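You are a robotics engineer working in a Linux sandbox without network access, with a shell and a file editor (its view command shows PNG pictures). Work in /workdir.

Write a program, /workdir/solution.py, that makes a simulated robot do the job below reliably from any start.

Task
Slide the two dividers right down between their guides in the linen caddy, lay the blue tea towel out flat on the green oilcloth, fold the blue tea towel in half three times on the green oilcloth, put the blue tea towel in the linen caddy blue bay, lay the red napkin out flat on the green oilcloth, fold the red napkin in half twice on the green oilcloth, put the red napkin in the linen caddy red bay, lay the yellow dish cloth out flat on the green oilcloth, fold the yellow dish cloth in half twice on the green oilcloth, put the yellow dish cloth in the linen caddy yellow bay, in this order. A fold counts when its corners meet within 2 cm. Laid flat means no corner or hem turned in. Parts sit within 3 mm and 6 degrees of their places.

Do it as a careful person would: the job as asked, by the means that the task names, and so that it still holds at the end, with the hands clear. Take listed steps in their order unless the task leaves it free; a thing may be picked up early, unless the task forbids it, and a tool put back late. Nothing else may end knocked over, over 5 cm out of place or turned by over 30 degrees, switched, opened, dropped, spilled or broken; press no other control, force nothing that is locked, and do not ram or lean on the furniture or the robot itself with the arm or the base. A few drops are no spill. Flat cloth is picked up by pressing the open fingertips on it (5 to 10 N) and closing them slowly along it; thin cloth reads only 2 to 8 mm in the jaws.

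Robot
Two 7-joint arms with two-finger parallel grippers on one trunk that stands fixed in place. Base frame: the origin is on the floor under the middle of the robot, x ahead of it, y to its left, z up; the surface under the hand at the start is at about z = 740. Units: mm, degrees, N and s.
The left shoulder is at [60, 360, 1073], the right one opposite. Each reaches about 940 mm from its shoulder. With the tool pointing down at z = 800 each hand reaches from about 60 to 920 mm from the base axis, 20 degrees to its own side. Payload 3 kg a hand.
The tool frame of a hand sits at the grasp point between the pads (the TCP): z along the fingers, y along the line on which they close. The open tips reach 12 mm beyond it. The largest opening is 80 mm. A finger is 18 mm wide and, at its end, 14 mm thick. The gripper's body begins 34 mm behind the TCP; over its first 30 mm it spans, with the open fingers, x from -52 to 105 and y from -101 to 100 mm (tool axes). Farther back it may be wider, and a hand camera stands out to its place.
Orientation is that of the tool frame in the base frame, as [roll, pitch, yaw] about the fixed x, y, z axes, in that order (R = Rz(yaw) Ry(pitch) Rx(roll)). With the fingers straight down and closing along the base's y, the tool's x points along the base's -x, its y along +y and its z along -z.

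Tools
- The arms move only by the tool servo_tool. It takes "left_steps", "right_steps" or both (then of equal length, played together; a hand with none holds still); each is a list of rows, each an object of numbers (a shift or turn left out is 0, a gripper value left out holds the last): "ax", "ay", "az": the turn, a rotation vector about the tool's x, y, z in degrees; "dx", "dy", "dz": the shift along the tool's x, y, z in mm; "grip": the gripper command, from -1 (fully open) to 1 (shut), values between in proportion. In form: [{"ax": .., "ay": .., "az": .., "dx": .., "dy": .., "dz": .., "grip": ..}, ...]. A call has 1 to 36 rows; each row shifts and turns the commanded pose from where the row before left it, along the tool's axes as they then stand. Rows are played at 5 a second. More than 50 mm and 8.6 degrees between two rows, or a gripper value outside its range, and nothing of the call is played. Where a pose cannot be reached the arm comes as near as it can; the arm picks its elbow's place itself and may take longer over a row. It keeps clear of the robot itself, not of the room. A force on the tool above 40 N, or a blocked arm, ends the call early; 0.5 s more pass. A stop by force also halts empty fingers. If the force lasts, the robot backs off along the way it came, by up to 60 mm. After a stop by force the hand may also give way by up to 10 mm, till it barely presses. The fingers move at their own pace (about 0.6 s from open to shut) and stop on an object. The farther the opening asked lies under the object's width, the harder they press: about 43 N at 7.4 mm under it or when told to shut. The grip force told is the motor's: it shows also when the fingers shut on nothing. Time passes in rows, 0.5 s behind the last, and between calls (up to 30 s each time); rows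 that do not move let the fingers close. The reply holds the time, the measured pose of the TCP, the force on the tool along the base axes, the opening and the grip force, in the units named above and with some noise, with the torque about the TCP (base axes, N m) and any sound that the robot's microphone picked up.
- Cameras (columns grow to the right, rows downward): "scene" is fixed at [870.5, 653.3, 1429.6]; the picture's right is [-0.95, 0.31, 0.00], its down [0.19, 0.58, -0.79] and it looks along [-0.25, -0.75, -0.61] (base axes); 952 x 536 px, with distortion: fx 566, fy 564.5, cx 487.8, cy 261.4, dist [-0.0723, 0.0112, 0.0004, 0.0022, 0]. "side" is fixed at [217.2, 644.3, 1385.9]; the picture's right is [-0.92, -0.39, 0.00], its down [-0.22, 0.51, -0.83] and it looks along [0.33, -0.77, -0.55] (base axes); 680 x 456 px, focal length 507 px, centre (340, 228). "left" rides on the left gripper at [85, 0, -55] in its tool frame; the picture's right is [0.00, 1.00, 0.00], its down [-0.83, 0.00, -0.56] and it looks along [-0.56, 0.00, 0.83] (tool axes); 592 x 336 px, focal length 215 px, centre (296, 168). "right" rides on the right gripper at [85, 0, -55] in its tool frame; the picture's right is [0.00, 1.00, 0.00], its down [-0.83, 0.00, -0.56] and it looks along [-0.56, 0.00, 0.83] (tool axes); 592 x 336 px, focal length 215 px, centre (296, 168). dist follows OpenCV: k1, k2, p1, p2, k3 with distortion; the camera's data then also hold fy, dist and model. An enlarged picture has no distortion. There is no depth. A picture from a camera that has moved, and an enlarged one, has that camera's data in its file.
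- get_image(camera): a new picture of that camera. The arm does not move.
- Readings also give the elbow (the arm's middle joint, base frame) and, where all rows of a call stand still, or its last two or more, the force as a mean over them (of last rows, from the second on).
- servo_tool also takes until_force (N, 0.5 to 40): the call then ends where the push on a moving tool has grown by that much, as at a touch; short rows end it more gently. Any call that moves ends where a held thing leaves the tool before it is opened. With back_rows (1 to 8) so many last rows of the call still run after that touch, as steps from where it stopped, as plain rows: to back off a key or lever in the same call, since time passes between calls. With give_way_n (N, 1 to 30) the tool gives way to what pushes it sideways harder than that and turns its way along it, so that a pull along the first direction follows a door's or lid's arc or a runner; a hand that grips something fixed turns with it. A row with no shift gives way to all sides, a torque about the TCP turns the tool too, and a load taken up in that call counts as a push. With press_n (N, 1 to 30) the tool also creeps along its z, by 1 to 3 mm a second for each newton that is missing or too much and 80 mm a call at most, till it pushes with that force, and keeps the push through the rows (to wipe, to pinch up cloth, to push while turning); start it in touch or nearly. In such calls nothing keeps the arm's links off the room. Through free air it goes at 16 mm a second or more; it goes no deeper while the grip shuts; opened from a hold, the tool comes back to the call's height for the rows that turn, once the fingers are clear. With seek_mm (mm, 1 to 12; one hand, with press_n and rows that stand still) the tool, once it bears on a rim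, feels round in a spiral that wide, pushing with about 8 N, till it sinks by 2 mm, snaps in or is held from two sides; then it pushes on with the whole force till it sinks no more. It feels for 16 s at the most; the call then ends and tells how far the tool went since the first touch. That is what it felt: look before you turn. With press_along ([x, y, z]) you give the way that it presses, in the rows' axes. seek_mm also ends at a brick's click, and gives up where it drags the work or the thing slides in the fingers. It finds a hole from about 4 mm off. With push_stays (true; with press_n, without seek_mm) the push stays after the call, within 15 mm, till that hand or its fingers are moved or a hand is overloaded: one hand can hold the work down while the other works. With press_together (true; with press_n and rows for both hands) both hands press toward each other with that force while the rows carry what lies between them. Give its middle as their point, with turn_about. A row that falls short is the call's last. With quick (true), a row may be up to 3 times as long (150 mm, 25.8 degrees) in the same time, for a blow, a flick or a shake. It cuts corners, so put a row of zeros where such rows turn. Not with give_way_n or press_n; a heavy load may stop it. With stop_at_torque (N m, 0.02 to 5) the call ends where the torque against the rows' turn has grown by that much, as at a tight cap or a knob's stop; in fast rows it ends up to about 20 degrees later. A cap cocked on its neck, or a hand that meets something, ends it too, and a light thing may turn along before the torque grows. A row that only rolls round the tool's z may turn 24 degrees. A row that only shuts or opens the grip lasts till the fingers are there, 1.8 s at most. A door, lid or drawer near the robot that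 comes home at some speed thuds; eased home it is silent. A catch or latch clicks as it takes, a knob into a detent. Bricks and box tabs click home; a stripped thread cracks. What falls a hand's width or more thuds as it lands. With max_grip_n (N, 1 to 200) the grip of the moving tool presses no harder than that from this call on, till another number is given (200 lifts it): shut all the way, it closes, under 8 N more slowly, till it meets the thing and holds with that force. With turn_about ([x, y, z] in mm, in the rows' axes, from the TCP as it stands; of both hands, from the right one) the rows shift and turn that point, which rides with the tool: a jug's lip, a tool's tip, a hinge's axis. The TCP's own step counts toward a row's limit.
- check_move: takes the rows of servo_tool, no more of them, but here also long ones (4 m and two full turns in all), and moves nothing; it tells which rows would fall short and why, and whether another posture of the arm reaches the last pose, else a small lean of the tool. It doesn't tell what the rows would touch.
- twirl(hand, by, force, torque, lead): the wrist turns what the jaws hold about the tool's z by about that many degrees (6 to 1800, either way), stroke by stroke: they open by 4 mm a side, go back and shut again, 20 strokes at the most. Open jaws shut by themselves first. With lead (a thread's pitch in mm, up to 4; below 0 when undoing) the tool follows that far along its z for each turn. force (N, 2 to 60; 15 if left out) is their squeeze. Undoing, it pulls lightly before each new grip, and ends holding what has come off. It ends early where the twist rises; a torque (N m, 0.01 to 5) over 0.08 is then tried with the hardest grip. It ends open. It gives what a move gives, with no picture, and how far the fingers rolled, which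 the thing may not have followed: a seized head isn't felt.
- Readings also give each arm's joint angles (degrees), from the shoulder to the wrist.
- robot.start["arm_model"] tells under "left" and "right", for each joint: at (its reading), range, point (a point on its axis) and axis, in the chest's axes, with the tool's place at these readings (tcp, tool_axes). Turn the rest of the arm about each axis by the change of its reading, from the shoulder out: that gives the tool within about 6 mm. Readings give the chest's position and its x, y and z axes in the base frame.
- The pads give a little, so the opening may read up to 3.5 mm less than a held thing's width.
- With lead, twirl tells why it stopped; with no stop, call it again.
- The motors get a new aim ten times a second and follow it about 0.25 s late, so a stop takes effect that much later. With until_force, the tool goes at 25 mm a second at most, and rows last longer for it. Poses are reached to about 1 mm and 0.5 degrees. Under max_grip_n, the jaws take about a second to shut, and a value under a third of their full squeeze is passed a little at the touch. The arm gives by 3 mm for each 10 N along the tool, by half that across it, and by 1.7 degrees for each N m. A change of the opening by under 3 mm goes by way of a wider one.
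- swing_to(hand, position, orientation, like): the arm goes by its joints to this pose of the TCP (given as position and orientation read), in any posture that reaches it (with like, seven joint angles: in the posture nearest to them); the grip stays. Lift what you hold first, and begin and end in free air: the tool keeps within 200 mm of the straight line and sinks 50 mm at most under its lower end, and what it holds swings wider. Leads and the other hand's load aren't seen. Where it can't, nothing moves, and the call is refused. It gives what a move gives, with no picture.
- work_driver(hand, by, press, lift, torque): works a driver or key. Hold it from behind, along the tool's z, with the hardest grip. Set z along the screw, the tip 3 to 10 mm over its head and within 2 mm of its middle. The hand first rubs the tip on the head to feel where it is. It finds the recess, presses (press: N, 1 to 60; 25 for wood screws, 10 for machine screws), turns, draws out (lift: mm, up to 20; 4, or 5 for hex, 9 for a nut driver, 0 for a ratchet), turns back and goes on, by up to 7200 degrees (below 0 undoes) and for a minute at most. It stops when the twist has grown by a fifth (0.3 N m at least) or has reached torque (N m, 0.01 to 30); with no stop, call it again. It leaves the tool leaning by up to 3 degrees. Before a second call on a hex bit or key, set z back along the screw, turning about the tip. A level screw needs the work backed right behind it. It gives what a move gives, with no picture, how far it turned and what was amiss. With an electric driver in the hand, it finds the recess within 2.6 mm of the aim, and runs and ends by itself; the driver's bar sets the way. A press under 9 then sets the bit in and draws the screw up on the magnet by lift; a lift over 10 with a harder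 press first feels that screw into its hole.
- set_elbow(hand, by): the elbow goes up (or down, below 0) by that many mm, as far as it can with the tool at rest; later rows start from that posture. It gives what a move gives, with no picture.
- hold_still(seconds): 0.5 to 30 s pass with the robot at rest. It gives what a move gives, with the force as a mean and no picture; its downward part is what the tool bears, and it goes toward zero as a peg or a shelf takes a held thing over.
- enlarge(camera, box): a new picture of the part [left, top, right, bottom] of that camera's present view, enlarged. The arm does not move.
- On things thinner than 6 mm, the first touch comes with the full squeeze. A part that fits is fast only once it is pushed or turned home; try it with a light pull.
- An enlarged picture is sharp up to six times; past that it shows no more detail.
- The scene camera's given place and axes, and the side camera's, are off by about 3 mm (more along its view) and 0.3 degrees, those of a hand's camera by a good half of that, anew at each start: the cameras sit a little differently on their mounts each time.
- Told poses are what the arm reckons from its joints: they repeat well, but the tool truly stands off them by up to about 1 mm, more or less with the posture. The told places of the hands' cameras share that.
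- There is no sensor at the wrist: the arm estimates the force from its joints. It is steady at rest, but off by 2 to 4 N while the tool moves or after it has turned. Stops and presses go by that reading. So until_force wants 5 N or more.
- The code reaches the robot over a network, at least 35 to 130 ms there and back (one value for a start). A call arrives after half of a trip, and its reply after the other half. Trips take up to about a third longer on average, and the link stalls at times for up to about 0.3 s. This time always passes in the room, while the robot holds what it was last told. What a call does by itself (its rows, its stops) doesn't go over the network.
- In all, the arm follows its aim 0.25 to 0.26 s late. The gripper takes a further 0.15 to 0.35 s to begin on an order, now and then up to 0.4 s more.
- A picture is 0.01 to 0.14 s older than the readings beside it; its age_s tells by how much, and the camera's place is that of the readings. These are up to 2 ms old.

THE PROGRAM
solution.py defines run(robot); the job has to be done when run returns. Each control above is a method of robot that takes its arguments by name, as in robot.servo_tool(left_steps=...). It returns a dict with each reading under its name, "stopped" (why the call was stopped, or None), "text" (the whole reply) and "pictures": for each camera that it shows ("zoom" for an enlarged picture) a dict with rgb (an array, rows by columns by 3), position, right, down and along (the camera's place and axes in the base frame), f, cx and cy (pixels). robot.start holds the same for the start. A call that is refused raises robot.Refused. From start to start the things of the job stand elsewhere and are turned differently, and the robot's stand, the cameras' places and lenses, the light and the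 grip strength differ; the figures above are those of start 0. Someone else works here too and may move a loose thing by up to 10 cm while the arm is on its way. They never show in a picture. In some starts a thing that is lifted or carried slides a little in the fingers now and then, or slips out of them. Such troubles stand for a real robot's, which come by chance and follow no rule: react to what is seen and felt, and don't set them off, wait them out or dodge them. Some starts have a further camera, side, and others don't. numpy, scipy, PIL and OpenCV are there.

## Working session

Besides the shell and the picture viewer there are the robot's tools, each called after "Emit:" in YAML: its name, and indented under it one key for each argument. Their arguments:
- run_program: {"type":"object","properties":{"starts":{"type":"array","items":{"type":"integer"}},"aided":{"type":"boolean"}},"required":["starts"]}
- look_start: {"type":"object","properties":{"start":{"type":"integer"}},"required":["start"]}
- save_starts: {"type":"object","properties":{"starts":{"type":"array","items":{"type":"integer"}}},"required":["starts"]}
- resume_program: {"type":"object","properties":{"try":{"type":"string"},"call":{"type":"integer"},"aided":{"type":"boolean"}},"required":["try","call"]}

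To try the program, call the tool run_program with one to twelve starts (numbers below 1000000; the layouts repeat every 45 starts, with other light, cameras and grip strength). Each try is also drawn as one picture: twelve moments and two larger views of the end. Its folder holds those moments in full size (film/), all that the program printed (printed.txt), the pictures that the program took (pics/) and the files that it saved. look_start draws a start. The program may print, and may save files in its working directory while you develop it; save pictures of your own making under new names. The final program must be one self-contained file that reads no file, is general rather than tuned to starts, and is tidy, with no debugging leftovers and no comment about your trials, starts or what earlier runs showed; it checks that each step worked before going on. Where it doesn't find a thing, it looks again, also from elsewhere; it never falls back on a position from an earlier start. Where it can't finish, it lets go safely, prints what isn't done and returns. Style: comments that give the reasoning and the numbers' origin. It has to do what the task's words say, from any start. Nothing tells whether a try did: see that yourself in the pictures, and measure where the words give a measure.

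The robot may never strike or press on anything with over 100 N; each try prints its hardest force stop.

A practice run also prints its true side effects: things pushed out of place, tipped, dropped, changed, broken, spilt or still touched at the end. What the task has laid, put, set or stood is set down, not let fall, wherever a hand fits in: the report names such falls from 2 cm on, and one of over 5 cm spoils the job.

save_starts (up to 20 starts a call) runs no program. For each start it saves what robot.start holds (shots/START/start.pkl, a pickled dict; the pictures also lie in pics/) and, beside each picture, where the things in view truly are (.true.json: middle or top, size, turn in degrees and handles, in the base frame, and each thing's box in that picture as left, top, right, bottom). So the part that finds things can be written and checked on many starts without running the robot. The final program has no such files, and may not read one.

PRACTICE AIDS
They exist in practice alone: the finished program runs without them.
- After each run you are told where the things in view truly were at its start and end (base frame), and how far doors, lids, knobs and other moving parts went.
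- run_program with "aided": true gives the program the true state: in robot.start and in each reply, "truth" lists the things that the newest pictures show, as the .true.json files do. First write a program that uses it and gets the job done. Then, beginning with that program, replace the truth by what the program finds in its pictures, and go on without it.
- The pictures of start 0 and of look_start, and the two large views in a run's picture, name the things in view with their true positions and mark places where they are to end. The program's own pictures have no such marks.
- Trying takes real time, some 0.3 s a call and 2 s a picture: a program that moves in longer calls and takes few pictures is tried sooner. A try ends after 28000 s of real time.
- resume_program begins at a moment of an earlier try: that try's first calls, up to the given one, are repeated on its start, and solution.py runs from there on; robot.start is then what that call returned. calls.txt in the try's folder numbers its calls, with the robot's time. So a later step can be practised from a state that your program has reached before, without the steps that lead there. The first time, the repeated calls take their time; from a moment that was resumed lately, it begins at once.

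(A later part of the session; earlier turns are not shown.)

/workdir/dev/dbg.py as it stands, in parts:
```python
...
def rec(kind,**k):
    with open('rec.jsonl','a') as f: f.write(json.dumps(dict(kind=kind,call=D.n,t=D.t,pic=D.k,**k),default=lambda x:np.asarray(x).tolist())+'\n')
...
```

Emit:
run_program:
  starts: [0,2,3,4,8,9,12,13,18,19,29,36]
  aided: true

```text
start 0: the program ran to its end; ended at 642 s after 448 calls; force stops 1, the hardest at 40 N; side effects: none; picture: runs/051_start0/film.png
truly, at the start (base frame, mm): divider middle [848.0, -209.0, 769.0], turned 127.0 degrees; divider middle [888.0, -179.0, 769.0], turned 127.0 degrees; blue tea towel middle [556.0, -70.0, 759.0], its own corners [[541.0, -188.0, 742.0], [501.0, -84.0, 741.0], [529.0, 46.0, 741.0], [687.0, -107.0, 746.0]], 26% lying open; green oilcloth top [571.0, -90.0, 740.0], turned 90.0 degrees; linen caddy blue bay top [476.0, -445.0, 746.0], turned 90.0 degrees; red napkin middle [502.0, 259.0, 763.0], its own corners [[526.0, 204.0, 741.0], [572.0, 306.0, 763.0], [511.0, 393.0, 741.0], [426.0, 203.0, 741.0]], 31% lying open; linen caddy red bay top [814.0, -445.0, 746.0], turned 90.0 degrees; yellow dish cloth middle [747.0, 242.0, 756.0], its own corners [[845.0, 229.0, 749.0], [793.0, 272.0, 741.0], [667.0, 242.0, 741.0], [727.0, 134.0, 741.0]], 26% lying open; linen caddy yellow bay top [636.0, -445.0, 746.0], turned 90.0 degrees; linen caddy middle [654.0, -445.0, 762.0], turned -90.0 degrees
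truly, at the end (base frame, mm): divider middle [568.0, -487.0, 769.0], turned 88.0 degrees; divider middle [735.0, -492.0, 769.0], turned 88.0 degrees; blue tea towel middle [568.0, -127.0, 743.0], its own corners [[422.0, -322.0, 743.0], [427.0, 51.0, 741.0], [700.0, 72.0, 743.0], [700.0, -309.0, 741.0]], 90% lying open; green oilcloth top [571.0, -90.0, 740.0], turned 90.0 degrees; linen caddy blue bay top [492.0, -485.0, 746.0], turned 88.0 degrees; red napkin middle [816.0, -454.0, 775.0], its own corners [[756.0, -426.0, 753.0], [852.0, -430.0, 747.0], [875.0, -418.0, 746.0], [823.0, -416.0, 747.0]], 16% lying open; linen caddy red bay top [830.0, -496.0, 746.0], turned 88.0 degrees; yellow dish cloth middle [633.0, -440.0, 772.0], its own corners [[633.0, -467.0, 747.0], [680.0, -427.0, 749.0], [658.0, -417.0, 808.0], [606.0, -412.0, 750.0]], 22% lying open; linen caddy yellow bay top [652.0, -490.0, 746.0], turned 88.0 degrees; linen caddy middle [670.0, -491.0, 762.0], turned -92.0 degrees; divider stand middle [846.0, -209.0, 750.0], turned 130.0 degrees
truly, parts that move: pizza box inner wall turns from 90 (shut) to 0 (open) degrees: -0 at the start, -0 to -0 on the way, -0 at the end; pizza box wall top turns from 90 (shut) to 0 (open) degrees: -0 at the start, -0 to -0 on the way, -0 at the end; pizza box front wall turns from 90 (shut) to 0 (open) degrees: -0 at the start, -0 to -0 on the way, -0 at the end; pizza box right front ear turns from 90 (shut) to 0 (open) degrees: -0 at the start, -0 to -0 on the way, -0 at the end

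start 2: the program ran to its end; ended at 701 s after 489 calls; force stops 2, the hardest at 40 N; side effects: none; picture: runs/051_start2/film.png
truly, at the start (base frame, mm): divider middle [811.0, -151.0, 769.0], turned 84.0 degrees; divider middle [861.0, -156.0, 769.0], turned 84.0 degrees; blue tea towel middle [615.0, -114.0, 760.0], its own corners [[560.0, -213.0, 744.0], [562.0, -102.0, 741.0], [629.0, -16.0, 744.0], [755.0, -165.0, 744.0]], 24% lying open; green oilcloth top [571.0, -90.0, 740.0], turned 90.0 degrees; linen caddy blue bay top [476.0, -445.0, 746.0], turned 90.0 degrees; red napkin middle [495.0, 218.0, 762.0], its own corners [[505.0, 165.0, 741.0], [589.0, 242.0, 764.0], [503.0, 341.0, 741.0], [396.0, 175.0, 741.0]], 30% lying open; linen caddy red bay top [814.0, -445.0, 746.0], turned 90.0 degrees; yellow dish cloth middle [748.0, 254.0, 756.0], its own corners [[835.0, 309.0, 748.0], [780.0, 308.0, 742.0], [731.0, 193.0, 744.0], [767.0, 137.0, 750.0]], 29% lying open; linen caddy yellow bay top [636.0, -445.0, 746.0], turned 90.0 degrees; linen caddy middle [654.0, -445.0, 762.0], turned -90.0 degrees; green baguette pizza middle [566.0, 461.0, 761.0], turned 88.0 degrees; serving board middle [566.0, 495.0, 746.0], turned 90.0 degrees; red baguette pizza middle [566.0, 529.0, 761.0], turned 93.0 degrees; divider stand middle [836.0, -154.0, 750.0], turned 84.0 degrees
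truly, at the end (base frame, mm): divider middle [553.0, -445.0, 769.0], turned 90.0 degrees; divider middle [721.0, -445.0, 769.0], turned 90.0 degrees; blue tea towel middle [463.0, -434.0, 782.0], its own corners [[461.0, -529.0, 747.0], [432.0, -395.0, 747.0], [480.0, -452.0, 747.0], [536.0, -489.0, 747.0]], 18% lying open; green oilcloth top [571.0, -90.0, 740.0], turned 90.0 degrees; linen caddy blue bay top [476.0, -445.0, 746.0], turned 90.0 degrees; red napkin middle [811.0, -450.0, 777.0], its own corners [[861.0, -442.0, 747.0], [801.0, -389.0, 746.0], [773.0, -418.0, 747.0], [767.0, -512.0, 757.0]], 15% lying open; linen caddy red bay top [814.0, -445.0, 746.0], turned 90.0 degrees; yellow dish cloth middle [592.0, -108.0, 743.0], its own corners [[703.0, 31.0, 741.0], [454.0, -2.0, 741.0], [491.0, -250.0, 741.0], [713.0, -219.0, 749.0]], 94% lying open; linen caddy yellow bay top [636.0, -445.0, 746.0], turned 90.0 degrees; linen caddy middle [654.0, -445.0, 762.0], turned -90.0 degrees; divider stand middle [843.0, -154.0, 750.0], turned 86.0 degrees
truly, parts that move: pizza box inner wall turns from 90 (shut) to 0 (open) degrees: -0 at the start, -0 to -0 on the way, -0 at the end

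start 3: the program ran to its end; ended at 648 s after 472 calls; force stops 5, the hardest at 49 N; side effects: none; picture: runs/051_start3/film.png
truly, at the start (base frame, mm): divider middle [853.0, -146.0, 769.0], turned 83.0 degrees; divider middle [902.0, -152.0, 769.0], turned 83.0 degrees; blue tea towel middle [644.0, -101.0, 758.0], its own corners [[604.0, -214.0, 742.0], [602.0, -99.0, 741.0], [692.0, -20.0, 741.0], [787.0, -167.0, 742.0]], 27% lying open; green oilcloth top [571.0, -90.0, 740.0], turned 90.0 degrees; linen caddy blue bay top [476.0, -445.0, 746.0], turned 90.0 degrees; red napkin middle [509.0, 199.0, 759.0], its own corners [[517.0, 115.0, 741.0], [598.0, 196.0, 768.0], [541.0, 328.0, 752.0], [432.0, 155.0, 741.0]], 28% lying open; linen caddy red bay top [814.0, -445.0, 746.0], turned 90.0 degrees; yellow dish cloth middle [739.0, 265.0, 754.0], its own corners [[854.0, 272.0, 753.0], [804.0, 287.0, 741.0], [624.0, 312.0, 741.0], [703.0, 159.0, 742.0]], 37% lying open; linen caddy yellow bay top [636.0, -445.0, 746.0], turned 90.0 degrees; linen caddy middle [654.0, -445.0, 762.0], turned -90.0 degrees; green baguette pizza middle [566.0, 461.0, 761.0], turned 88.0 degrees; serving board middle [566.0, 495.0, 746.0], turned 90.0 degrees; red baguette pizza middle [566.0, 529.0, 761.0], turned 93.0 degrees; divider stand middle [877.0, -149.0, 750.0], turned 83.0 degrees
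truly, at the end (base frame, mm): divider middle [553.0, -444.0, 769.0], turned 90.0 degrees; divider middle [721.0, -444.0, 769.0], turned 90.0 degrees; blue tea towel middle [491.0, -446.0, 788.0], its own corners [[545.0, -492.0, 747.0], [368.0, -462.0, 741.0], [515.0, -489.0, 747.0], [535.0, -499.0, 748.0]], 20% lying open; green oilcloth top [571.0, -90.0, 740.0], turned 90.0 degrees; linen caddy blue bay top [476.0, -445.0, 746.0], turned 90.0 degrees; red napkin middle [818.0, -434.0, 766.0], its own corners [[806.0, -437.0, 788.0], [787.0, -454.0, 747.0], [772.0, -434.0, 764.0], [856.0, -376.0, 747.0]], 21% lying open; linen caddy red bay top [814.0, -444.0, 746.0], turned 90.0 degrees; yellow dish cloth middle [500.0, -103.0, 742.0], its own corners [[422.0, 25.0, 745.0], [422.0, -228.0, 743.0], [613.0, -231.0, 741.0], [610.0, 20.0, 741.0]], 75% lying open; linen caddy yellow bay top [636.0, -445.0, 746.0], turned 90.0 degrees; linen caddy middle [654.0, -445.0, 762.0], turned -90.0 degrees; divider stand middle [851.0, -144.0, 750.0], turned 85.0 degrees
truly, parts that move: pizza box inner wall turns from 90 (shut) to 0 (open) degrees: -0 at the start, -0 to -0 on the way, -0 at the end; pizza box right front ear turns from 90 (shut) to 0 (open) degrees: -0 at the start, -0 to -0 on the way, -0 at the end

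start 4: the program ran to its end; ended at 501 s after 382 calls; force stops 4, the hardest at 40 N; side effects: none; picture: runs/051_start4/film.png
truly, at the start (base frame, mm): divider middle [743.0, -165.0, 769.0], turned 114.0 degrees; divider middle [789.0, -145.0, 769.0], turned 114.0 degrees; blue tea towel middle [569.0, -84.0, 761.0], its own corners [[561.0, -205.0, 741.0], [514.0, -83.0, 741.0], [604.0, 4.0, 741.0], [689.0, -117.0, 742.0]], 23% lying open; green oilcloth top [521.0, -140.0, 740.0], turned 90.0 degrees; linen caddy blue bay top [426.0, -495.0, 746.0], turned 90.0 degrees; red napkin middle [435.0, 176.0, 759.0], its own corners [[459.0, 105.0, 741.0], [505.0, 221.0, 761.0], [427.0, 322.0, 741.0], [324.0, 135.0, 741.0]], 35% lying open; linen caddy red bay top [764.0, -495.0, 746.0], turned 90.0 degrees; yellow dish cloth middle [651.0, 212.0, 754.0], its own corners [[757.0, 233.0, 749.0], [696.0, 262.0, 741.0], [529.0, 198.0, 741.0], [681.0, 102.0, 742.0]], 37% lying open; linen caddy yellow bay top [586.0, -495.0, 746.0], turned 90.0 degrees; linen caddy middle [604.0, -495.0, 762.0], turned -90.0 degrees; green baguette pizza middle [516.0, 411.0, 761.0], turned 88.0 degrees; serving board middle [516.0, 445.0, 746.0], turned 90.0 degrees; divider stand middle [766.0, -155.0, 750.0], turned 114.0 degrees; red baguette pizza middle [516.0, 479.0, 761.0], turned 93.0 degrees
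truly, at the end (base frame, mm): divider middle [503.0, -494.0, 769.0], turned 90.0 degrees; divider middle [671.0, -494.0, 769.0], turned 90.0 degrees; blue tea towel middle [406.0, -482.0, 778.0], its own corners [[414.0, -538.0, 747.0], [354.0, -480.0, 747.0], [356.0, -465.0, 747.0], [490.0, -468.0, 747.0]], 15% lying open; green oilcloth top [521.0, -140.0, 740.0], turned 90.0 degrees; linen caddy blue bay top [426.0, -495.0, 746.0], turned 90.0 degrees; red napkin middle [768.0, -494.0, 778.0], its own corners [[796.0, -454.0, 748.0], [822.0, -482.0, 747.0], [747.0, -448.0, 747.0], [709.0, -518.0, 755.0]], 18% lying open; linen caddy red bay top [764.0, -495.0, 746.0], turned 90.0 degrees; yellow dish cloth middle [591.0, -489.0, 751.0], its own corners [[538.0, -433.0, 757.0], [528.0, -444.0, 761.0], [536.0, -416.0, 753.0], [532.0, -423.0, 751.0]], 27% lying open; linen caddy yellow bay top [586.0, -495.0, 746.0], turned 90.0 degrees; linen caddy middle [604.0, -495.0, 762.0], turned -90.0 degrees; divider stand middle [766.0, -155.0, 750.0], turned 114.0 degrees
truly, parts that move: pizza box inner wall turns from 90 (shut) to 0 (open) degrees: -0 at the start, -0 to -0 on the way, -0 at the end

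start 8: the program ran to its end; ended at 575 s after 421 calls; force stops 1, the hardest at 40 N; side effects: none; picture: runs/051_start8/film.png
truly, at the start (base frame, mm): divider middle [808.0, -97.0, 769.0], turned 61.0 degrees; divider middle [851.0, -122.0, 769.0], turned 61.0 degrees; blue tea towel middle [533.0, -28.0, 761.0], its own corners [[522.0, -151.0, 744.0], [485.0, -39.0, 741.0], [535.0, 70.0, 741.0], [578.0, -43.0, 769.0]], 26% lying open; linen caddy blue bay top [426.0, -395.0, 746.0], turned 90.0 degrees; red napkin middle [457.0, 321.0, 759.0], its own corners [[476.0, 256.0, 742.0], [537.0, 334.0, 744.0], [450.0, 465.0, 741.0], [359.0, 277.0, 741.0]], 35% lying open; linen caddy red bay top [764.0, -395.0, 746.0], turned 90.0 degrees; yellow dish cloth middle [736.0, 306.0, 754.0], its own corners [[843.0, 338.0, 741.0], [770.0, 353.0, 742.0], [678.0, 230.0, 741.0], [755.0, 205.0, 743.0]], 33% lying open; linen caddy yellow bay top [586.0, -395.0, 746.0], turned 90.0 degrees; linen caddy middle [604.0, -395.0, 762.0], turned -90.0 degrees; divider stand middle [829.0, -109.0, 750.0], turned 61.0 degrees; green baguette pizza middle [516.0, 511.0, 761.0], turned 88.0 degrees
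truly, at the end (base frame, mm): divider middle [502.0, -394.0, 769.0], turned 90.0 degrees; divider middle [671.0, -394.0, 769.0], turned 90.0 degrees; blue tea towel middle [429.0, -395.0, 783.0], its own corners [[423.0, -382.0, 747.0], [398.0, -397.0, 748.0], [439.0, -396.0, 754.0], [476.0, -414.0, 747.0]], 15% lying open; green oilcloth top [521.0, -40.0, 740.0], turned 90.0 degrees; linen caddy blue bay top [426.0, -395.0, 746.0], turned 90.0 degrees; red napkin middle [771.0, -401.0, 773.0], its own corners [[800.0, -461.0, 747.0], [796.0, -393.0, 746.0], [790.0, -375.0, 754.0], [760.0, -368.0, 748.0]], 17% lying open; linen caddy red bay top [764.0, -395.0, 746.0], turned 90.0 degrees; yellow dish cloth middle [589.0, -52.0, 745.0], its own corners [[661.0, 79.0, 746.0], [650.0, -168.0, 741.0], [474.0, -172.0, 744.0], [502.0, 72.0, 757.0]], 69% lying open; linen caddy yellow bay top [586.0, -395.0, 746.0], turned 90.0 degrees; linen caddy middle [604.0, -395.0, 762.0], turned -90.0 degrees
truly, parts that move: pizza box inner wall turns from 90 (shut) to 0 (open) degrees: -0 at the start, -0 to -0 on the way, -0 at the end; pizza box wall top turns from 90 (shut) to 0 (open) degrees: -0 at the start, -0 to -0 on the way, -0 at the end; pizza box front wall turns from 90 (shut) to 0 (open) degrees: -0 at the start, -0 to -0 on the way, -0 at the end

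start 9: the program ran to its end; ended at 714 s after 497 calls; force stops 12, the hardest at 40 N; side effects: none; picture: runs/051_start9/film.png
truly, at the start (base frame, mm): divider middle [699.0, -87.0, 769.0], turned 103.0 degrees; divider middle [748.0, -75.0, 769.0], turned 103.0 degrees; blue tea towel middle [489.0, -73.0, 759.0], its own corners [[477.0, -210.0, 745.0], [439.0, -93.0, 741.0], [520.0, 7.0, 741.0], [627.0, -60.0, 743.0]], 29% lying open; green oilcloth top [471.0, -90.0, 740.0], turned 90.0 degrees; linen caddy blue bay top [376.0, -445.0, 746.0], turned 90.0 degrees; red napkin middle [377.0, 263.0, 755.0], its own corners [[400.0, 201.0, 741.0], [472.0, 283.0, 765.0], [408.0, 399.0, 741.0], [295.0, 246.0, 741.0]], 36% lying open; linen caddy red bay top [714.0, -445.0, 746.0], turned 90.0 degrees; yellow dish cloth middle [665.0, 287.0, 755.0], its own corners [[764.0, 316.0, 745.0], [707.0, 323.0, 742.0], [661.0, 270.0, 775.0], [684.0, 182.0, 742.0]], 28% lying open; linen caddy yellow bay top [536.0, -445.0, 746.0], turned 90.0 degrees; linen caddy middle [554.0, -445.0, 762.0], turned -90.0 degrees; divider stand middle [724.0, -81.0, 750.0], turned 103.0 degrees; green baguette pizza middle [466.0, 461.0, 761.0], turned 88.0 degrees
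truly, at the end (base frame, mm): divider middle [453.0, -445.0, 769.0], turned 90.0 degrees; divider middle [621.0, -446.0, 769.0], turned 90.0 degrees; blue tea towel middle [356.0, -440.0, 782.0], its own corners [[377.0, -424.0, 767.0], [410.0, -376.0, 747.0], [350.0, -456.0, 769.0], [295.0, -402.0, 761.0]], 17% lying open; green oilcloth top [471.0, -90.0, 740.0], turned 90.0 degrees; linen caddy blue bay top [376.0, -445.0, 746.0], turned 90.0 degrees; red napkin middle [709.0, -445.0, 773.0], its own corners [[732.0, -475.0, 770.0], [641.0, -494.0, 769.0], [727.0, -459.0, 747.0], [740.0, -359.0, 757.0]], 20% lying open; linen caddy red bay top [714.0, -445.0, 746.0], turned 90.0 degrees; yellow dish cloth middle [410.0, -117.0, 744.0], its own corners [[499.0, -265.0, 741.0], [531.0, -26.0, 741.0], [316.0, 26.0, 741.0], [299.0, -217.0, 748.0]], 85% lying open; linen caddy yellow bay top [536.0, -445.0, 746.0], turned 90.0 degrees; linen caddy middle [554.0, -445.0, 762.0], turned -90.0 degrees; divider stand middle [721.0, -81.0, 750.0], turned 105.0 degrees
truly, parts that move: pizza box inner wall turns from 90 (shut) to 0 (open) degrees: -0 at the start, -0 to -0 on the way, -0 at the end; pizza box wall top turns from 90 (shut) to 0 (open) degrees: -0 at the start, -0 to -0 on the way, -0 at the end; pizza box front wall turns from 90 (shut) to 0 (open) degrees: -0 at the start, -0 to -0 on the way, -0 at the end; pizza box right front ear turns from 90 (shut) to 0 (open) degrees: -0 at the start, -0 to -0 on the way, -0 at the end

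start 12: the program ran to its end; ended at 642 s after 464 calls; force stops 2, the hardest at 40 N; side effects: none; picture: runs/051_start12/film.png
truly, at the start (base frame, mm): divider middle [804.0, -237.0, 769.0], turned 73.0 degrees; divider middle [852.0, -251.0, 769.0], turned 73.0 degrees; blue tea towel middle [565.0, -124.0, 760.0], its own corners [[538.0, -247.0, 748.0], [504.0, -146.0, 741.0], [595.0, -25.0, 742.0], [660.0, -140.0, 741.0]], 23% lying open; green oilcloth top [521.0, -140.0, 740.0], turned 90.0 degrees; linen caddy blue bay top [426.0, -495.0, 746.0], turned 90.0 degrees; red napkin middle [456.0, 167.0, 757.0], its own corners [[485.0, 104.0, 741.0], [547.0, 187.0, 764.0], [448.0, 294.0, 741.0], [348.0, 122.0, 741.0]], 32% lying open; linen caddy red bay top [764.0, -495.0, 746.0], turned 90.0 degrees; yellow dish cloth middle [684.0, 239.0, 758.0], its own corners [[775.0, 266.0, 767.0], [711.0, 285.0, 743.0], [675.0, 214.0, 777.0], [724.0, 128.0, 749.0]], 27% lying open; linen caddy yellow bay top [586.0, -495.0, 746.0], turned 90.0 degrees; linen caddy middle [604.0, -495.0, 762.0], turned -90.0 degrees; divider stand middle [828.0, -244.0, 750.0], turned 73.0 degrees; green baguette pizza middle [516.0, 411.0, 761.0], turned 88.0 degrees
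truly, at the end (base frame, mm): divider middle [503.0, -495.0, 769.0], turned 90.0 degrees; divider middle [670.0, -495.0, 769.0], turned 90.0 degrees; blue tea towel middle [407.0, -497.0, 786.0], its own corners [[444.0, -542.0, 747.0], [337.0, -507.0, 787.0], [418.0, -485.0, 747.0], [482.0, -471.0, 747.0]], 16% lying open; green oilcloth top [521.0, -140.0, 740.0], turned 90.0 degrees; linen caddy blue bay top [426.0, -495.0, 746.0], turned 90.0 degrees; red napkin middle [750.0, -491.0, 774.0], its own corners [[790.0, -489.0, 747.0], [746.0, -454.0, 747.0], [761.0, -497.0, 788.0], [702.0, -512.0, 746.0]], 15% lying open; linen caddy red bay top [764.0, -495.0, 746.0], turned 90.0 degrees; yellow dish cloth middle [577.0, -515.0, 766.0], its own corners [[608.0, -526.0, 747.0], [549.0, -531.0, 747.0], [607.0, -423.0, 747.0], [544.0, -508.0, 755.0]], 22% lying open; linen caddy yellow bay top [586.0, -495.0, 746.0], turned 90.0 degrees; linen caddy middle [604.0, -495.0, 762.0], turned -90.0 degrees; divider stand middle [829.0, -245.0, 750.0], turned 75.0 degrees
truly, parts that move: pizza box inner wall turns from 90 (shut) to 0 (open) degrees: -0 at the start, -0 to -0 on the way, -0 at the end; pizza box right front ear turns from 90 (shut) to 0 (open) degrees: -0 at the start, -0 to -0 on the way, -0 at the end

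start 13: the program ran to its end; ended at 650 s after 480 calls; force stops 0; side effects: none; picture: runs/051_start13/film.png
truly, at the start (base frame, mm): divider middle [835.0, -133.0, 769.0], turned 124.0 degrees; divider middle [876.0, -105.0, 769.0], turned 124.0 degrees; blue tea towel middle [589.0, -53.0, 760.0], its own corners [[556.0, -169.0, 749.0], [537.0, -52.0, 741.0], [592.0, 57.0, 741.0], [714.0, -97.0, 741.0]], 24% lying open; green oilcloth top [571.0, -40.0, 740.0], turned 90.0 degrees; linen caddy blue bay top [476.0, -395.0, 746.0], turned 90.0 degrees; red napkin middle [487.0, 275.0, 756.0], its own corners [[493.0, 250.0, 741.0], [565.0, 302.0, 765.0], [496.0, 413.0, 741.0], [383.0, 241.0, 743.0]], 33% lying open; linen caddy red bay top [814.0, -395.0, 746.0], turned 90.0 degrees; yellow dish cloth middle [754.0, 322.0, 752.0], its own corners [[857.0, 346.0, 748.0], [797.0, 360.0, 741.0], [709.0, 243.0, 741.0], [768.0, 218.0, 742.0]], 33% lying open; linen caddy yellow bay top [636.0, -395.0, 746.0], turned 90.0 degrees; green baguette pizza middle [566.0, 511.0, 761.0], turned 88.0 degrees; linen caddy middle [654.0, -395.0, 762.0], turned -90.0 degrees; serving board middle [566.0, 545.0, 746.0], turned 90.0 degrees; red baguette pizza middle [566.0, 579.0, 761.0], turned 93.0 degrees; divider stand middle [856.0, -119.0, 750.0], turned 124.0 degrees
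truly, at the end (base frame, mm): divider middle [552.0, -394.0, 769.0], turned 90.0 degrees; divider middle [720.0, -394.0, 769.0], turned 90.0 degrees; blue tea towel middle [483.0, -407.0, 777.0], its own corners [[513.0, -428.0, 747.0], [459.0, -437.0, 750.0], [492.0, -466.0, 814.0], [571.0, -434.0, 762.0]], 17% lying open; green oilcloth top [571.0, -40.0, 740.0], turned 90.0 degrees; linen caddy blue bay top [476.0, -395.0, 746.0], turned 90.0 degrees; red napkin middle [812.0, -374.0, 766.0], its own corners [[750.0, -354.0, 747.0], [865.0, -407.0, 748.0], [892.0, -390.0, 747.0], [806.0, -371.0, 747.0]], 21% lying open; linen caddy red bay top [814.0, -395.0, 746.0], turned 90.0 degrees; yellow dish cloth middle [638.0, -414.0, 779.0], its own corners [[621.0, -359.0, 747.0], [630.0, -429.0, 804.0], [592.0, -402.0, 747.0], [669.0, -401.0, 747.0]], 20% lying open; linen caddy yellow bay top [636.0, -395.0, 746.0], turned 90.0 degrees; linen caddy middle [654.0, -395.0, 762.0], turned -90.0 degrees; divider stand middle [831.0, -136.0, 750.0], turned 128.0 degrees
truly, parts that move: pizza box inner wall turns from 90 (shut) to 0 (open) degrees: -0 at the start, -0 to -0 on the way, -0 at the end

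start 18: the program ran to its end; ended at 519 s after 386 calls; force stops 8, the hardest at 40 N; side effects: none; picture: runs/051_start18/film.png
truly, at the start (base frame, mm): divider middle [790.0, -209.0, 769.0], turned 109.0 degrees; divider middle [837.0, -193.0, 769.0], turned 109.0 degrees; blue tea towel middle [558.0, -111.0, 761.0], its own corners [[555.0, -229.0, 741.0], [511.0, -117.0, 741.0], [598.0, -30.0, 741.0], [635.0, -139.0, 744.0]], 25% lying open; green oilcloth top [521.0, -90.0, 740.0], turned 90.0 degrees; linen caddy blue bay top [426.0, -445.0, 746.0], turned 90.0 degrees; red napkin middle [446.0, 200.0, 756.0], its own corners [[467.0, 144.0, 741.0], [534.0, 221.0, 761.0], [441.0, 349.0, 741.0], [328.0, 179.0, 741.0]], 38% lying open; linen caddy red bay top [764.0, -445.0, 746.0], turned 90.0 degrees; yellow dish cloth middle [703.0, 219.0, 751.0], its own corners [[820.0, 208.0, 745.0], [760.0, 244.0, 741.0], [632.0, 171.0, 741.0], [693.0, 112.0, 742.0]], 37% lying open; linen caddy yellow bay top [586.0, -445.0, 746.0], turned 90.0 degrees; linen caddy middle [604.0, -445.0, 762.0], turned -90.0 degrees; divider stand middle [814.0, -201.0, 750.0], turned 109.0 degrees; green baguette pizza middle [516.0, 461.0, 761.0], turned 88.0 degrees
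truly, at the end (base frame, mm): divider middle [503.0, -446.0, 769.0], turned 90.0 degrees; divider middle [671.0, -445.0, 769.0], turned 90.0 degrees; blue tea towel middle [408.0, -439.0, 774.0], its own corners [[413.0, -487.0, 747.0], [342.0, -417.0, 761.0], [398.0, -440.0, 749.0], [440.0, -492.0, 766.0]], 21% lying open; green oilcloth top [521.0, -90.0, 740.0], turned 90.0 degrees; linen caddy blue bay top [426.0, -445.0, 746.0], turned 90.0 degrees; red napkin middle [753.0, -456.0, 766.0], its own corners [[700.0, -465.0, 746.0], [699.0, -414.0, 747.0], [835.0, -408.0, 748.0], [751.0, -395.0, 747.0]], 20% lying open; linen caddy red bay top [764.0, -445.0, 746.0], turned 90.0 degrees; yellow dish cloth middle [592.0, -442.0, 753.0], its own corners [[528.0, -392.0, 747.0], [545.0, -378.0, 751.0], [529.0, -380.0, 748.0], [545.0, -381.0, 748.0]], 27% lying open; linen caddy yellow bay top [586.0, -445.0, 746.0], turned 90.0 degrees; linen caddy middle [604.0, -445.0, 762.0], turned -90.0 degrees; divider stand middle [822.0, -201.0, 750.0], turned 111.0 degrees
truly, parts that move: pizza box inner wall turns from 90 (shut) to 0 (open) degrees: -0 at the start, -0 to -0 on the way, -0 at the end

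start 19: the program ran to its end; ended at 793 s after 548 calls; force stops 11, the hardest at 40 N; side effects: none; picture: runs/051_start19/film.png
truly, at the start (base frame, mm): divider middle [684.0, -87.0, 769.0], turned 99.0 degrees; divider middle [734.0, -79.0, 769.0], turned 99.0 degrees; blue tea towel middle [523.0, -88.0, 759.0], its own corners [[474.0, -194.0, 748.0], [471.0, -88.0, 741.0], [552.0, 15.0, 741.0], [643.0, -144.0, 742.0]], 25% lying open; green oilcloth top [471.0, -90.0, 740.0], turned 90.0 degrees; linen caddy blue bay top [376.0, -445.0, 746.0], turned 90.0 degrees; red napkin middle [401.0, 230.0, 757.0], its own corners [[410.0, 134.0, 741.0], [483.0, 245.0, 763.0], [446.0, 299.0, 746.0], [313.0, 168.0, 741.0]], 30% lying open; linen caddy red bay top [714.0, -445.0, 746.0], turned 90.0 degrees; yellow dish cloth middle [654.0, 229.0, 753.0], its own corners [[741.0, 279.0, 749.0], [691.0, 281.0, 742.0], [563.0, 177.0, 741.0], [698.0, 126.0, 742.0]], 32% lying open; linen caddy yellow bay top [536.0, -445.0, 746.0], turned 90.0 degrees; linen caddy middle [554.0, -445.0, 762.0], turned -90.0 degrees; divider stand middle [709.0, -83.0, 750.0], turned 99.0 degrees; green baguette pizza middle [466.0, 461.0, 761.0], turned 88.0 degrees; serving board middle [466.0, 495.0, 746.0], turned 90.0 degrees; red baguette pizza middle [466.0, 529.0, 761.0], turned 93.0 degrees
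truly, at the end (base frame, mm): divider middle [467.0, -469.0, 769.0], turned 86.0 degrees; divider middle [634.0, -480.0, 769.0], turned 86.0 degrees; blue tea towel middle [382.0, -454.0, 785.0], its own corners [[358.0, -438.0, 747.0], [323.0, -422.0, 779.0], [404.0, -399.0, 749.0], [381.0, -484.0, 767.0]], 12% lying open; green oilcloth top [471.0, -90.0, 740.0], turned 90.0 degrees; red napkin middle [492.0, -357.0, 781.0], its own corners [[475.0, -361.0, 784.0], [519.0, -279.0, 741.0], [429.0, -396.0, 762.0], [422.0, -412.0, 783.0]], 21% lying open; linen caddy red bay top [727.0, -488.0, 746.0], turned 86.0 degrees; yellow dish cloth middle [540.0, -449.0, 780.0], its own corners [[571.0, -454.0, 747.0], [574.0, -420.0, 770.0], [557.0, -379.0, 787.0], [517.0, -501.0, 756.0]], 20% lying open; linen caddy yellow bay top [550.0, -475.0, 746.0], turned 86.0 degrees; linen caddy middle [568.0, -477.0, 762.0], turned -94.0 degrees; divider stand middle [710.0, -83.0, 750.0], turned 100.0 degrees
truly, parts that move: pizza box inner wall turns from 90 (shut) to 0 (open) degrees: -0 at the start, -0 to -0 on the way, -0 at the end

start 29: the program ran to its end; ended at 1196 s after 763 calls; force stops 7, the hardest at 44 N; side effects: none; picture: runs/051_start29/film.png
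truly, at the start (base frame, mm): divider middle [785.0, -145.0, 769.0], turned 72.0 degrees; divider middle [832.0, -160.0, 769.0], turned 72.0 degrees; blue tea towel middle [555.0, -50.0, 762.0], its own corners [[526.0, -179.0, 745.0], [508.0, -65.0, 741.0], [589.0, 26.0, 741.0], [626.0, -114.0, 752.0]], 26% lying open; green oilcloth top [521.0, -40.0, 740.0], turned 90.0 degrees; linen caddy blue bay top [426.0, -395.0, 746.0], turned 90.0 degrees; red napkin middle [455.0, 229.0, 756.0], its own corners [[463.0, 180.0, 741.0], [545.0, 257.0, 764.0], [454.0, 358.0, 741.0], [348.0, 197.0, 741.0]], 32% lying open; linen caddy red bay top [764.0, -395.0, 746.0], turned 90.0 degrees; yellow dish cloth middle [705.0, 264.0, 754.0], its own corners [[818.0, 303.0, 746.0], [759.0, 303.0, 741.0], [567.0, 241.0, 741.0], [720.0, 150.0, 742.0]], 41% lying open; linen caddy yellow bay top [586.0, -395.0, 746.0], turned 90.0 degrees; linen caddy middle [604.0, -395.0, 762.0], turned -90.0 degrees; green baguette pizza middle [516.0, 511.0, 761.0], turned 88.0 degrees; divider stand middle [809.0, -153.0, 750.0], turned 72.0 degrees; serving board middle [516.0, 545.0, 746.0], turned 90.0 degrees; red baguette pizza middle [516.0, 579.0, 761.0], turned 93.0 degrees
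truly, at the end (base frame, mm): divider middle [502.0, -400.0, 769.0], turned 90.0 degrees; divider middle [670.0, -401.0, 769.0], turned 89.0 degrees; blue tea towel middle [432.0, -382.0, 777.0], its own corners [[390.0, -364.0, 760.0], [470.0, -367.0, 758.0], [371.0, -352.0, 756.0], [365.0, -413.0, 752.0]], 15% lying open; green oilcloth top [521.0, -40.0, 740.0], turned 90.0 degrees; linen caddy blue bay top [426.0, -399.0, 746.0], turned 89.0 degrees; red napkin middle [753.0, -387.0, 772.0], its own corners [[768.0, -437.0, 747.0], [797.0, -329.0, 748.0], [806.0, -413.0, 747.0], [737.0, -379.0, 781.0]], 20% lying open; linen caddy red bay top [764.0, -403.0, 746.0], turned 89.0 degrees; yellow dish cloth middle [583.0, -408.0, 780.0], its own corners [[605.0, -339.0, 754.0], [558.0, -409.0, 747.0], [639.0, -427.0, 747.0], [516.0, -417.0, 769.0]], 19% lying open; linen caddy yellow bay top [586.0, -401.0, 746.0], turned 89.0 degrees; linen caddy middle [604.0, -401.0, 762.0], turned -91.0 degrees; divider stand middle [812.0, -154.0, 750.0], turned 73.0 degrees
truly, parts that move: pizza box inner wall turns from 90 (shut) to 0 (open) degrees: -0 at the start, -0 to -0 on the way, -0 at the end

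start 36: the program ran to its end; ended at 611 s after 450 calls; force stops 1, the hardest at 40 N; side effects: none; picture: runs/051_start36/film.png
truly, at the start (base frame, mm): divider middle [764.0, -168.0, 769.0], turned 71.0 degrees; divider middle [811.0, -184.0, 769.0], turned 71.0 degrees; blue tea towel middle [556.0, -54.0, 757.0], its own corners [[542.0, -186.0, 741.0], [509.0, -68.0, 741.0], [586.0, 37.0, 741.0], [690.0, -18.0, 743.0]], 28% lying open; green oilcloth top [521.0, -40.0, 740.0], turned 90.0 degrees; linen caddy blue bay top [426.0, -395.0, 746.0], turned 90.0 degrees; red napkin middle [426.0, 271.0, 755.0], its own corners [[442.0, 187.0, 741.0], [498.0, 331.0, 756.0], [480.0, 389.0, 741.0], [325.0, 256.0, 741.0]], 39% lying open; linen caddy red bay top [764.0, -395.0, 746.0], turned 90.0 degrees; yellow dish cloth middle [745.0, 314.0, 757.0], its own corners [[837.0, 334.0, 749.0], [773.0, 360.0, 743.0], [731.0, 266.0, 761.0], [780.0, 207.0, 759.0]], 26% lying open; linen caddy yellow bay top [586.0, -395.0, 746.0], turned 90.0 degrees; divider stand middle [788.0, -176.0, 750.0], turned 71.0 degrees; linen caddy middle [604.0, -395.0, 762.0], turned -90.0 degrees
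truly, at the end (base frame, mm): divider middle [502.0, -395.0, 769.0], turned 90.0 degrees; divider middle [670.0, -395.0, 769.0], turned 90.0 degrees; blue tea towel middle [422.0, -375.0, 784.0], its own corners [[451.0, -429.0, 747.0], [354.0, -382.0, 760.0], [446.0, -404.0, 747.0], [466.0, -400.0, 747.0]], 14% lying open; green oilcloth top [521.0, -40.0, 740.0], turned 90.0 degrees; linen caddy blue bay top [426.0, -395.0, 746.0], turned 90.0 degrees; red napkin middle [735.0, -390.0, 773.0], its own corners [[722.0, -380.0, 761.0], [809.0, -372.0, 747.0], [809.0, -403.0, 747.0], [773.0, -404.0, 757.0]], 17% lying open; linen caddy red bay top [764.0, -395.0, 746.0], turned 90.0 degrees; yellow dish cloth middle [464.0, -39.0, 743.0], its own corners [[383.0, -175.0, 741.0], [394.0, 73.0, 757.0], [547.0, 109.0, 741.0], [595.0, -141.0, 745.0]], 74% lying open; linen caddy yellow bay top [586.0, -395.0, 746.0], turned 90.0 degrees; linen caddy middle [604.0, -395.0, 762.0], turned -90.0 degrees; divider stand middle [786.0, -175.0, 750.0], turned 71.0 degrees
truly, parts that move: pizza box inner wall turns from 90 (shut) to 0 (open) degrees: -0 at the start, -0 to -0 on the way, -0 at the end
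```

```bash
cd /workdir && python3 dev/an34.py 051 && grep -h -A12 Traceback runs/051_*/log.txt | head -40
```

```text
0 b 24 H!25 H25 d34 D+44 A-68 A-54 A+91 A-81 A+87 A-76 A-79 A+85 A-75 |X not be laid flat A+93
0 r 29 31 d27 H!27 H!27 H!27 H!27 H!27 H!27 H!27 H!27 H!27 H!27 H!27 H!27 |X not be laid flat H!27
0 y 26 15 d46 H!46 H!46 H!46 H!46 H!47 H!46 H!46 H!46 H!46 H!46 H!46 H!46 |X not be laid flat H!46
2 b 22 H!22 H!22 H!22 H!22 H!22 H!22 H!22 H!22 H!22 H!22 H!22 H!22 H!22 |X not be laid flat H!22
2 r 25 29 d45 H!45 H!45 H!45 H!45 H!45 H!45 H!45 H!45 H!45 H!45 H!45 H!45 |X not be laid flat H!45
2 y 27 9 d36 D!27 d35 d36 d51 D+80 A+64 A-75 A-73 A+93 b93 A-75 A+93 |X not be laid flat b93
3 b 25 H!25 H!25 H!25 H!25 H!25 H!25 H!25 H!25 H!25 H!25 H!25 H!25 H!25 |X not be laid flat H!25
3 r 10 27 27 d54 H!54 H!54 H!54 H!54 H!54 H!54 H!54 H!54 H!54 H!54 H!54 H!54 |X not be laid flat H!54
3 y 34 29 d!32 23 d43 d43 A+61 A-76 A-87 A+85 b94 A-75 A-75 A-75 A-62 A+69 |X not be laid flat A-75
4 b 23 H!23 H!23 H!23 H!23 H!23 H!23 H!23 H!23 H!23 H!23 H!23 H!23 H!23 |X not be laid flat H!23
4 r 26 33 d48 H!49 H!49 H!48 H!49 H!49 H!49 H!49 H!49 H!48 H!49 H!49 H!49 |X not be laid flat H!49
4 y 7 34 34 d51 A+79 A-75 A!73 A-63 A+88 b96 FLAT190s |M1:7 |M2:17 |S:29
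8 b 26 H!26 H!26 H!26 H!26 H!26 H!26 H!26 H!26 H!26 H!26 H!26 H!26 H!26 |X not be laid flat H!26
8 r 29 34 d30 H!30 H!30 H!30 H!30 H!30 H!30 H!30 H!30 H!30 H!30 H!30 H!30 |X not be laid flat H!30
8 y 29 30 d44 A!18 d27 d46 A!27 d35 d56 D!25 d!26 d40 A-56 D!54 D+76 |X not be laid flat A+68
9 b 28 H!28 H!28 H!28 H!28 H!28 H!28 H!28 d37 H!37 H!37 H!37 H!37 H!37 |X not be laid flat H!37
9 r 28 35 d48 H!48 H!48 H!48 H!48 H!48 H!48 H!48 H!48 H!48 H!48 H!48 H!48 |X not be laid flat H!48
9 y 27 27 d32 d49 A-46 A+74 A+66 A+71 A-82 A-61 A+81 A-82 A+82 A-90 b88 |X not be laid flat A-83
12 b 21 H!21 H!21 H!21 H!21 H!21 H!21 H!21 H!21 H!21 H!21 H!21 H!21 H!21 |X not be laid flat H!21
12 r 8 28 30 d53 H!53 H!53 H!53 H!53 H!53 H!53 H!53 H!53 H!53 H!53 H!53 H!53 |X not be laid flat H!53
12 y 25 25 d!25 25 d34 D+44 D+32 A+29 A+30 D-34 d35 D+32 D-27 d33 A+32 A+32 |X not be laid flat A+33
13 b 22 H!22 d29 H!28 H!28 H!28 H!28 H!28 H!28 H!28 H!28 H!28 H!28 H!28 |X not be laid flat H!28
13 r 7 27 32 d35 H!35 H!35 H!35 H!35 H!35 H!35 H!35 H!35 H!35 H!35 H!35 H!35 |X not be laid flat H!35
13 y 31 17 d47 D+42 A!43 D!20 d35 d43 D!34 A-45 A!35 A-42 d62 A!30 d!30 |X not be laid flat d!32
18 b 24 H!24 H!24 H!24 H!24 H!24 H!24 H!24 H!24 H!24 H!24 H!24 H!24 H!24 |X not be laid flat H!24
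18 r 13 32 37 d31 H!31 H!31 H!31 H!31 H!31 H!31 H!31 H!31 H!31 H!31 H!31 H!31 |X not be laid flat H!30
18 y 12 35 35 d50 A-67 A-78 A-80 A+88 A-99 FLAT192s |M1:4 |M2:16 |S:22
19 b 24 H24 H24 H!24 H24 d29 D+41 D-42 A-46 D+42 A+34 d42 A!40 A+71 |X not be laid flat A!23
19 r 28 29 d35 d50 D!33 A+47 D+42 D-25 d34 |X not be laid flat
19 y D!29 28 d36 H!36 H!36 H!36 H!36 H!36 H!36 H!36 H!36 H!36 H!36 H!36 H!36 |X not be laid flat H!36
29 b 25 H25 H25 d30 D-40 A+75 D+90 A!21 D+52 A+72 A-88 A!26 A-52 A!19 |X not be laid flat d39
29 r 25 29 d41 D+55 A!52 A-69 A-68 A+72 A!16 d26 d30 A-36 A+81 A!67 A!20 |X not be laid flat d33
29 y 34 34 d43 A+43 D-70 A!23 d37 A-33 A-36 D+36 D+37 d41 d!41 A-36 A-55 |X not be laid flat D-38
36 b 27 H!27 H!27 H!27 H!27 H!27 H!27 H!27 H!27 H!27 H!27 H!27 H!27 H!27 |X not be laid flat H!27
36 r 10 30 37 d27 H!26 H!26 H!27 H!27 H!26 H!26 H!26 H!26 H!26 H!26 H!27 H!26 |X not be laid flat H!26
36 y 24 14 d50 D+43 A+57 A-84 A+81 A-74 A+80 A+78 A+68 A-91 b91 A+77 A+64 |X not be laid flat A-73
```

```bash
cd /workdir && cat runs/051_*/log.txt | grep TROUBLE | sed 's/^\[[^]]*\] //' | cut -c1-90 | sort | uniq -c | sort -rn | head -20; grep -m6 -B3 TROUBLE runs/051_start2/log.txt | cut -c1-220; grep -h STOP runs/051_*/log.txt | cut -c1-130 | sed 's/^\[[^]]*\] //; s/row [0-9]* of [0-9]*//' | cut -c1-70 | sort | uniq -c | sort -rn | head
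```

```text
    284 TROUBLE the arms would meet
     17 TROUBLE the cloth slipped out
      7 TROUBLE the pinch missed
      6 TROUBLE the red napkin was not found
      2 TROUBLE stopped in row 1 (left hand): the held thing left the tool; the commanded pose is 
      1 TROUBLE stopped in row 1 (right hand): the held thing left the tool; the commanded pose is
[92 t=138 r=190] DONE dividers
[94 t=142 r=194] elbow left [19.6, 28.6, 2.7, 71.0, 7.4, 102.1, 22.4]
[96 t=142 r=196] look 19 0.22 own [[560,-213,744],[562,-102,741],[629,-16,744],[754,-166,744]] open 0.24 top 810.0
[96 t=142 r=196] TROUBLE the arms would meet
[100 t=146 r=201] look 20 0.22 own [[560,-213,744],[562,-102,741],[629,-16,744],[754,-166,744]] open 0.24 top 810.0
[100 t=146 r=201] TROUBLE the arms would meet
[104 t=149 r=208] look 21 0.22 own [[560,-213,744],[562,-102,741],[629,-16,744],[754,-166,744]] open 0.24 top 810.0
[104 t=149 r=208] TROUBLE the arms would meet
[108 t=152 r=213] look 22 0.22 own [[560,-213,744],[562,-102,741],[629,-16,744],[754,-166,744]] open 0.24 top 810.0
[108 t=152 r=213] TROUBLE the arms would meet
[112 t=155 r=217] look 23 0.22 own [[560,-213,744],[562,-102,741],[629,-16,744],[754,-166,744]] open 0.24 top 810.0
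[112 t=155 r=217] TROUBLE the arms would meet
[116 t=159 r=223] look 24 0.22 own [[560,-213,744],[562,-102,741],[629,-16,744],[754,-166,744]] open 0.24 top 810.0
[116 t=159 r=223] TROUBLE the arms would meet
     25 STOP servo_tool row 2 (right hand): the force on the tool passed its l
     11 STOP servo_tool row 2 (left hand): the force on the tool passed its li
      8 STOP servo_tool row 1 (right hand): the force on the tool passed its l
      3 STOP servo_tool row 3 (right hand): the force on the tool passed its l
      2 STOP servo_tool row 4 (right hand): the held thing left the tool [541,
      2 STOP servo_tool row 4 (right hand): the held thing left the tool [540,
      2 STOP servo_tool row 3 (left hand): the force on the tool passed its li
      1 STOP servo_tool row 7 (right hand): the held thing left the tool [588,
      1 STOP servo_tool row 7 (right hand): the force on the tool passed its l
      1 STOP servo_tool row 6 (right hand): the force on the tool passed its l
```

```bash
cd /workdir && cat > dev/an51.py <<'E'
import json,sys,glob,numpy as np,collections
T=collections.defaultdict(list)
for run in sys.argv[1:]:
  for d in glob.glob(f'runs/{run}_start*'):
    prev=None
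    for l in open(d+'/rec.jsonl'):
        r=json.loads(l)
        if r['kind']!='look': continue
        o=r['opt']
        if prev and o.get('act','')[:1]=='A' and 'way' in o and prev['share']>0.6 and 'trouble' not in o:
            T[(r['name'][0],int(o['way']),o.get('back'))].append(int(r['share']*100))
        prev=r
for k in sorted(T,key=str): print(k,sorted(T[k]))
E
python3 dev/an51.py 051; ls runs | sed 's/_start.*//' | uniq -c | tail -25 | tr '\n' ' '; python3 dev/an51.py 034 036 037 038 2>&1 | tail -20; cat dev/looks.py
```

```text
('b', -1, 20) [80]
('b', -1, 35) [54, 74, 76]
('b', -1, 5) [78, 88]
('b', 1, 20) [85, 86]
('b', 1, 5) [93]
('r', -1, 35) [68]
('r', 1, 35) [71]
('y', -1, 20) [72, 75, 75, 75, 81, 90, 99]
('y', -1, 35) [60, 61, 62, 73, 73, 74, 75, 75, 75, 82, 89]
('y', -1, 5) [75, 77, 79, 82, 87]
('y', 1, 20) [64, 67, 76, 77, 79, 80, 84]
('y', 1, 35) [64, 65, 67, 68, 82]
('y', 1, 5) [70, 80, 87, 88, 92, 93]
      1 027       1 028       1 029       1 030       1 031       1 032       1 033      12 034       1 035       1 036       1 037       1 038       1 039       1 040       1 041       1 042       1 043       1 044       1 045       1 046      12 047      12 048       2 049       8 050      12 051 ('b', -1, None) [83, 88, 92, 97, 97, 97, 98, 99]
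('b', 1, None) [76, 85, 88, 90, 95, 99, 99]
('r', -1, None) [86, 88, 88, 89, 89, 90, 94, 94, 96]
('r', 1, None) [82, 83, 86, 86, 88, 94, 99, 99]
('y', -1, None) [91, 91, 92, 96, 97, 97, 100]
('y', 1, None) [55, 80, 90, 91]
#!/usr/bin/env python3
"""looks.py run width tag starts... : one row per start"""
import sys,glob,cv2,numpy as np
run,w,tag=sys.argv[1],int(sys.argv[2]),sys.argv[3]; rows=[]; cols=int(2000//w)
for s in sys.argv[4:]:
    s,_,rng=s.partition(':'); fs=sorted(glob.glob(f'runs/{run}_start{s}/v*_{tag}.jpg'))
    if rng: a,b=map(int,rng.split('-')); fs=[f for f in fs if a<=int(f.split('/v')[-1][:3])<=b]
    ims=[]
    for f in fs:
        im=cv2.imread(f); im=cv2.resize(im,(w,int(im.shape[0]*w/im.shape[1])),interpolation=cv2.INTER_AREA); cv2.putText(im,s+':'+f.split('/v')[-1][:3].lstrip('0'),(2,12),0,0.4,(0,255,255)); ims.append(im)
    for i in range(0,len(ims),cols):
        r=ims[i:i+cols]; H=max(x.shape[0] for x in r); rows.append(np.hstack([np.pad(x,((0,H-x.shape[0]),(0,0),(0,0))) for x in r]))
W=max(r.shape[1] for r in rows); cv2.imwrite('view/a.png',np.vstack([np.pad(r,((0,0),(0,W-r.shape[1]),(0,0))) for r in rows]))
```

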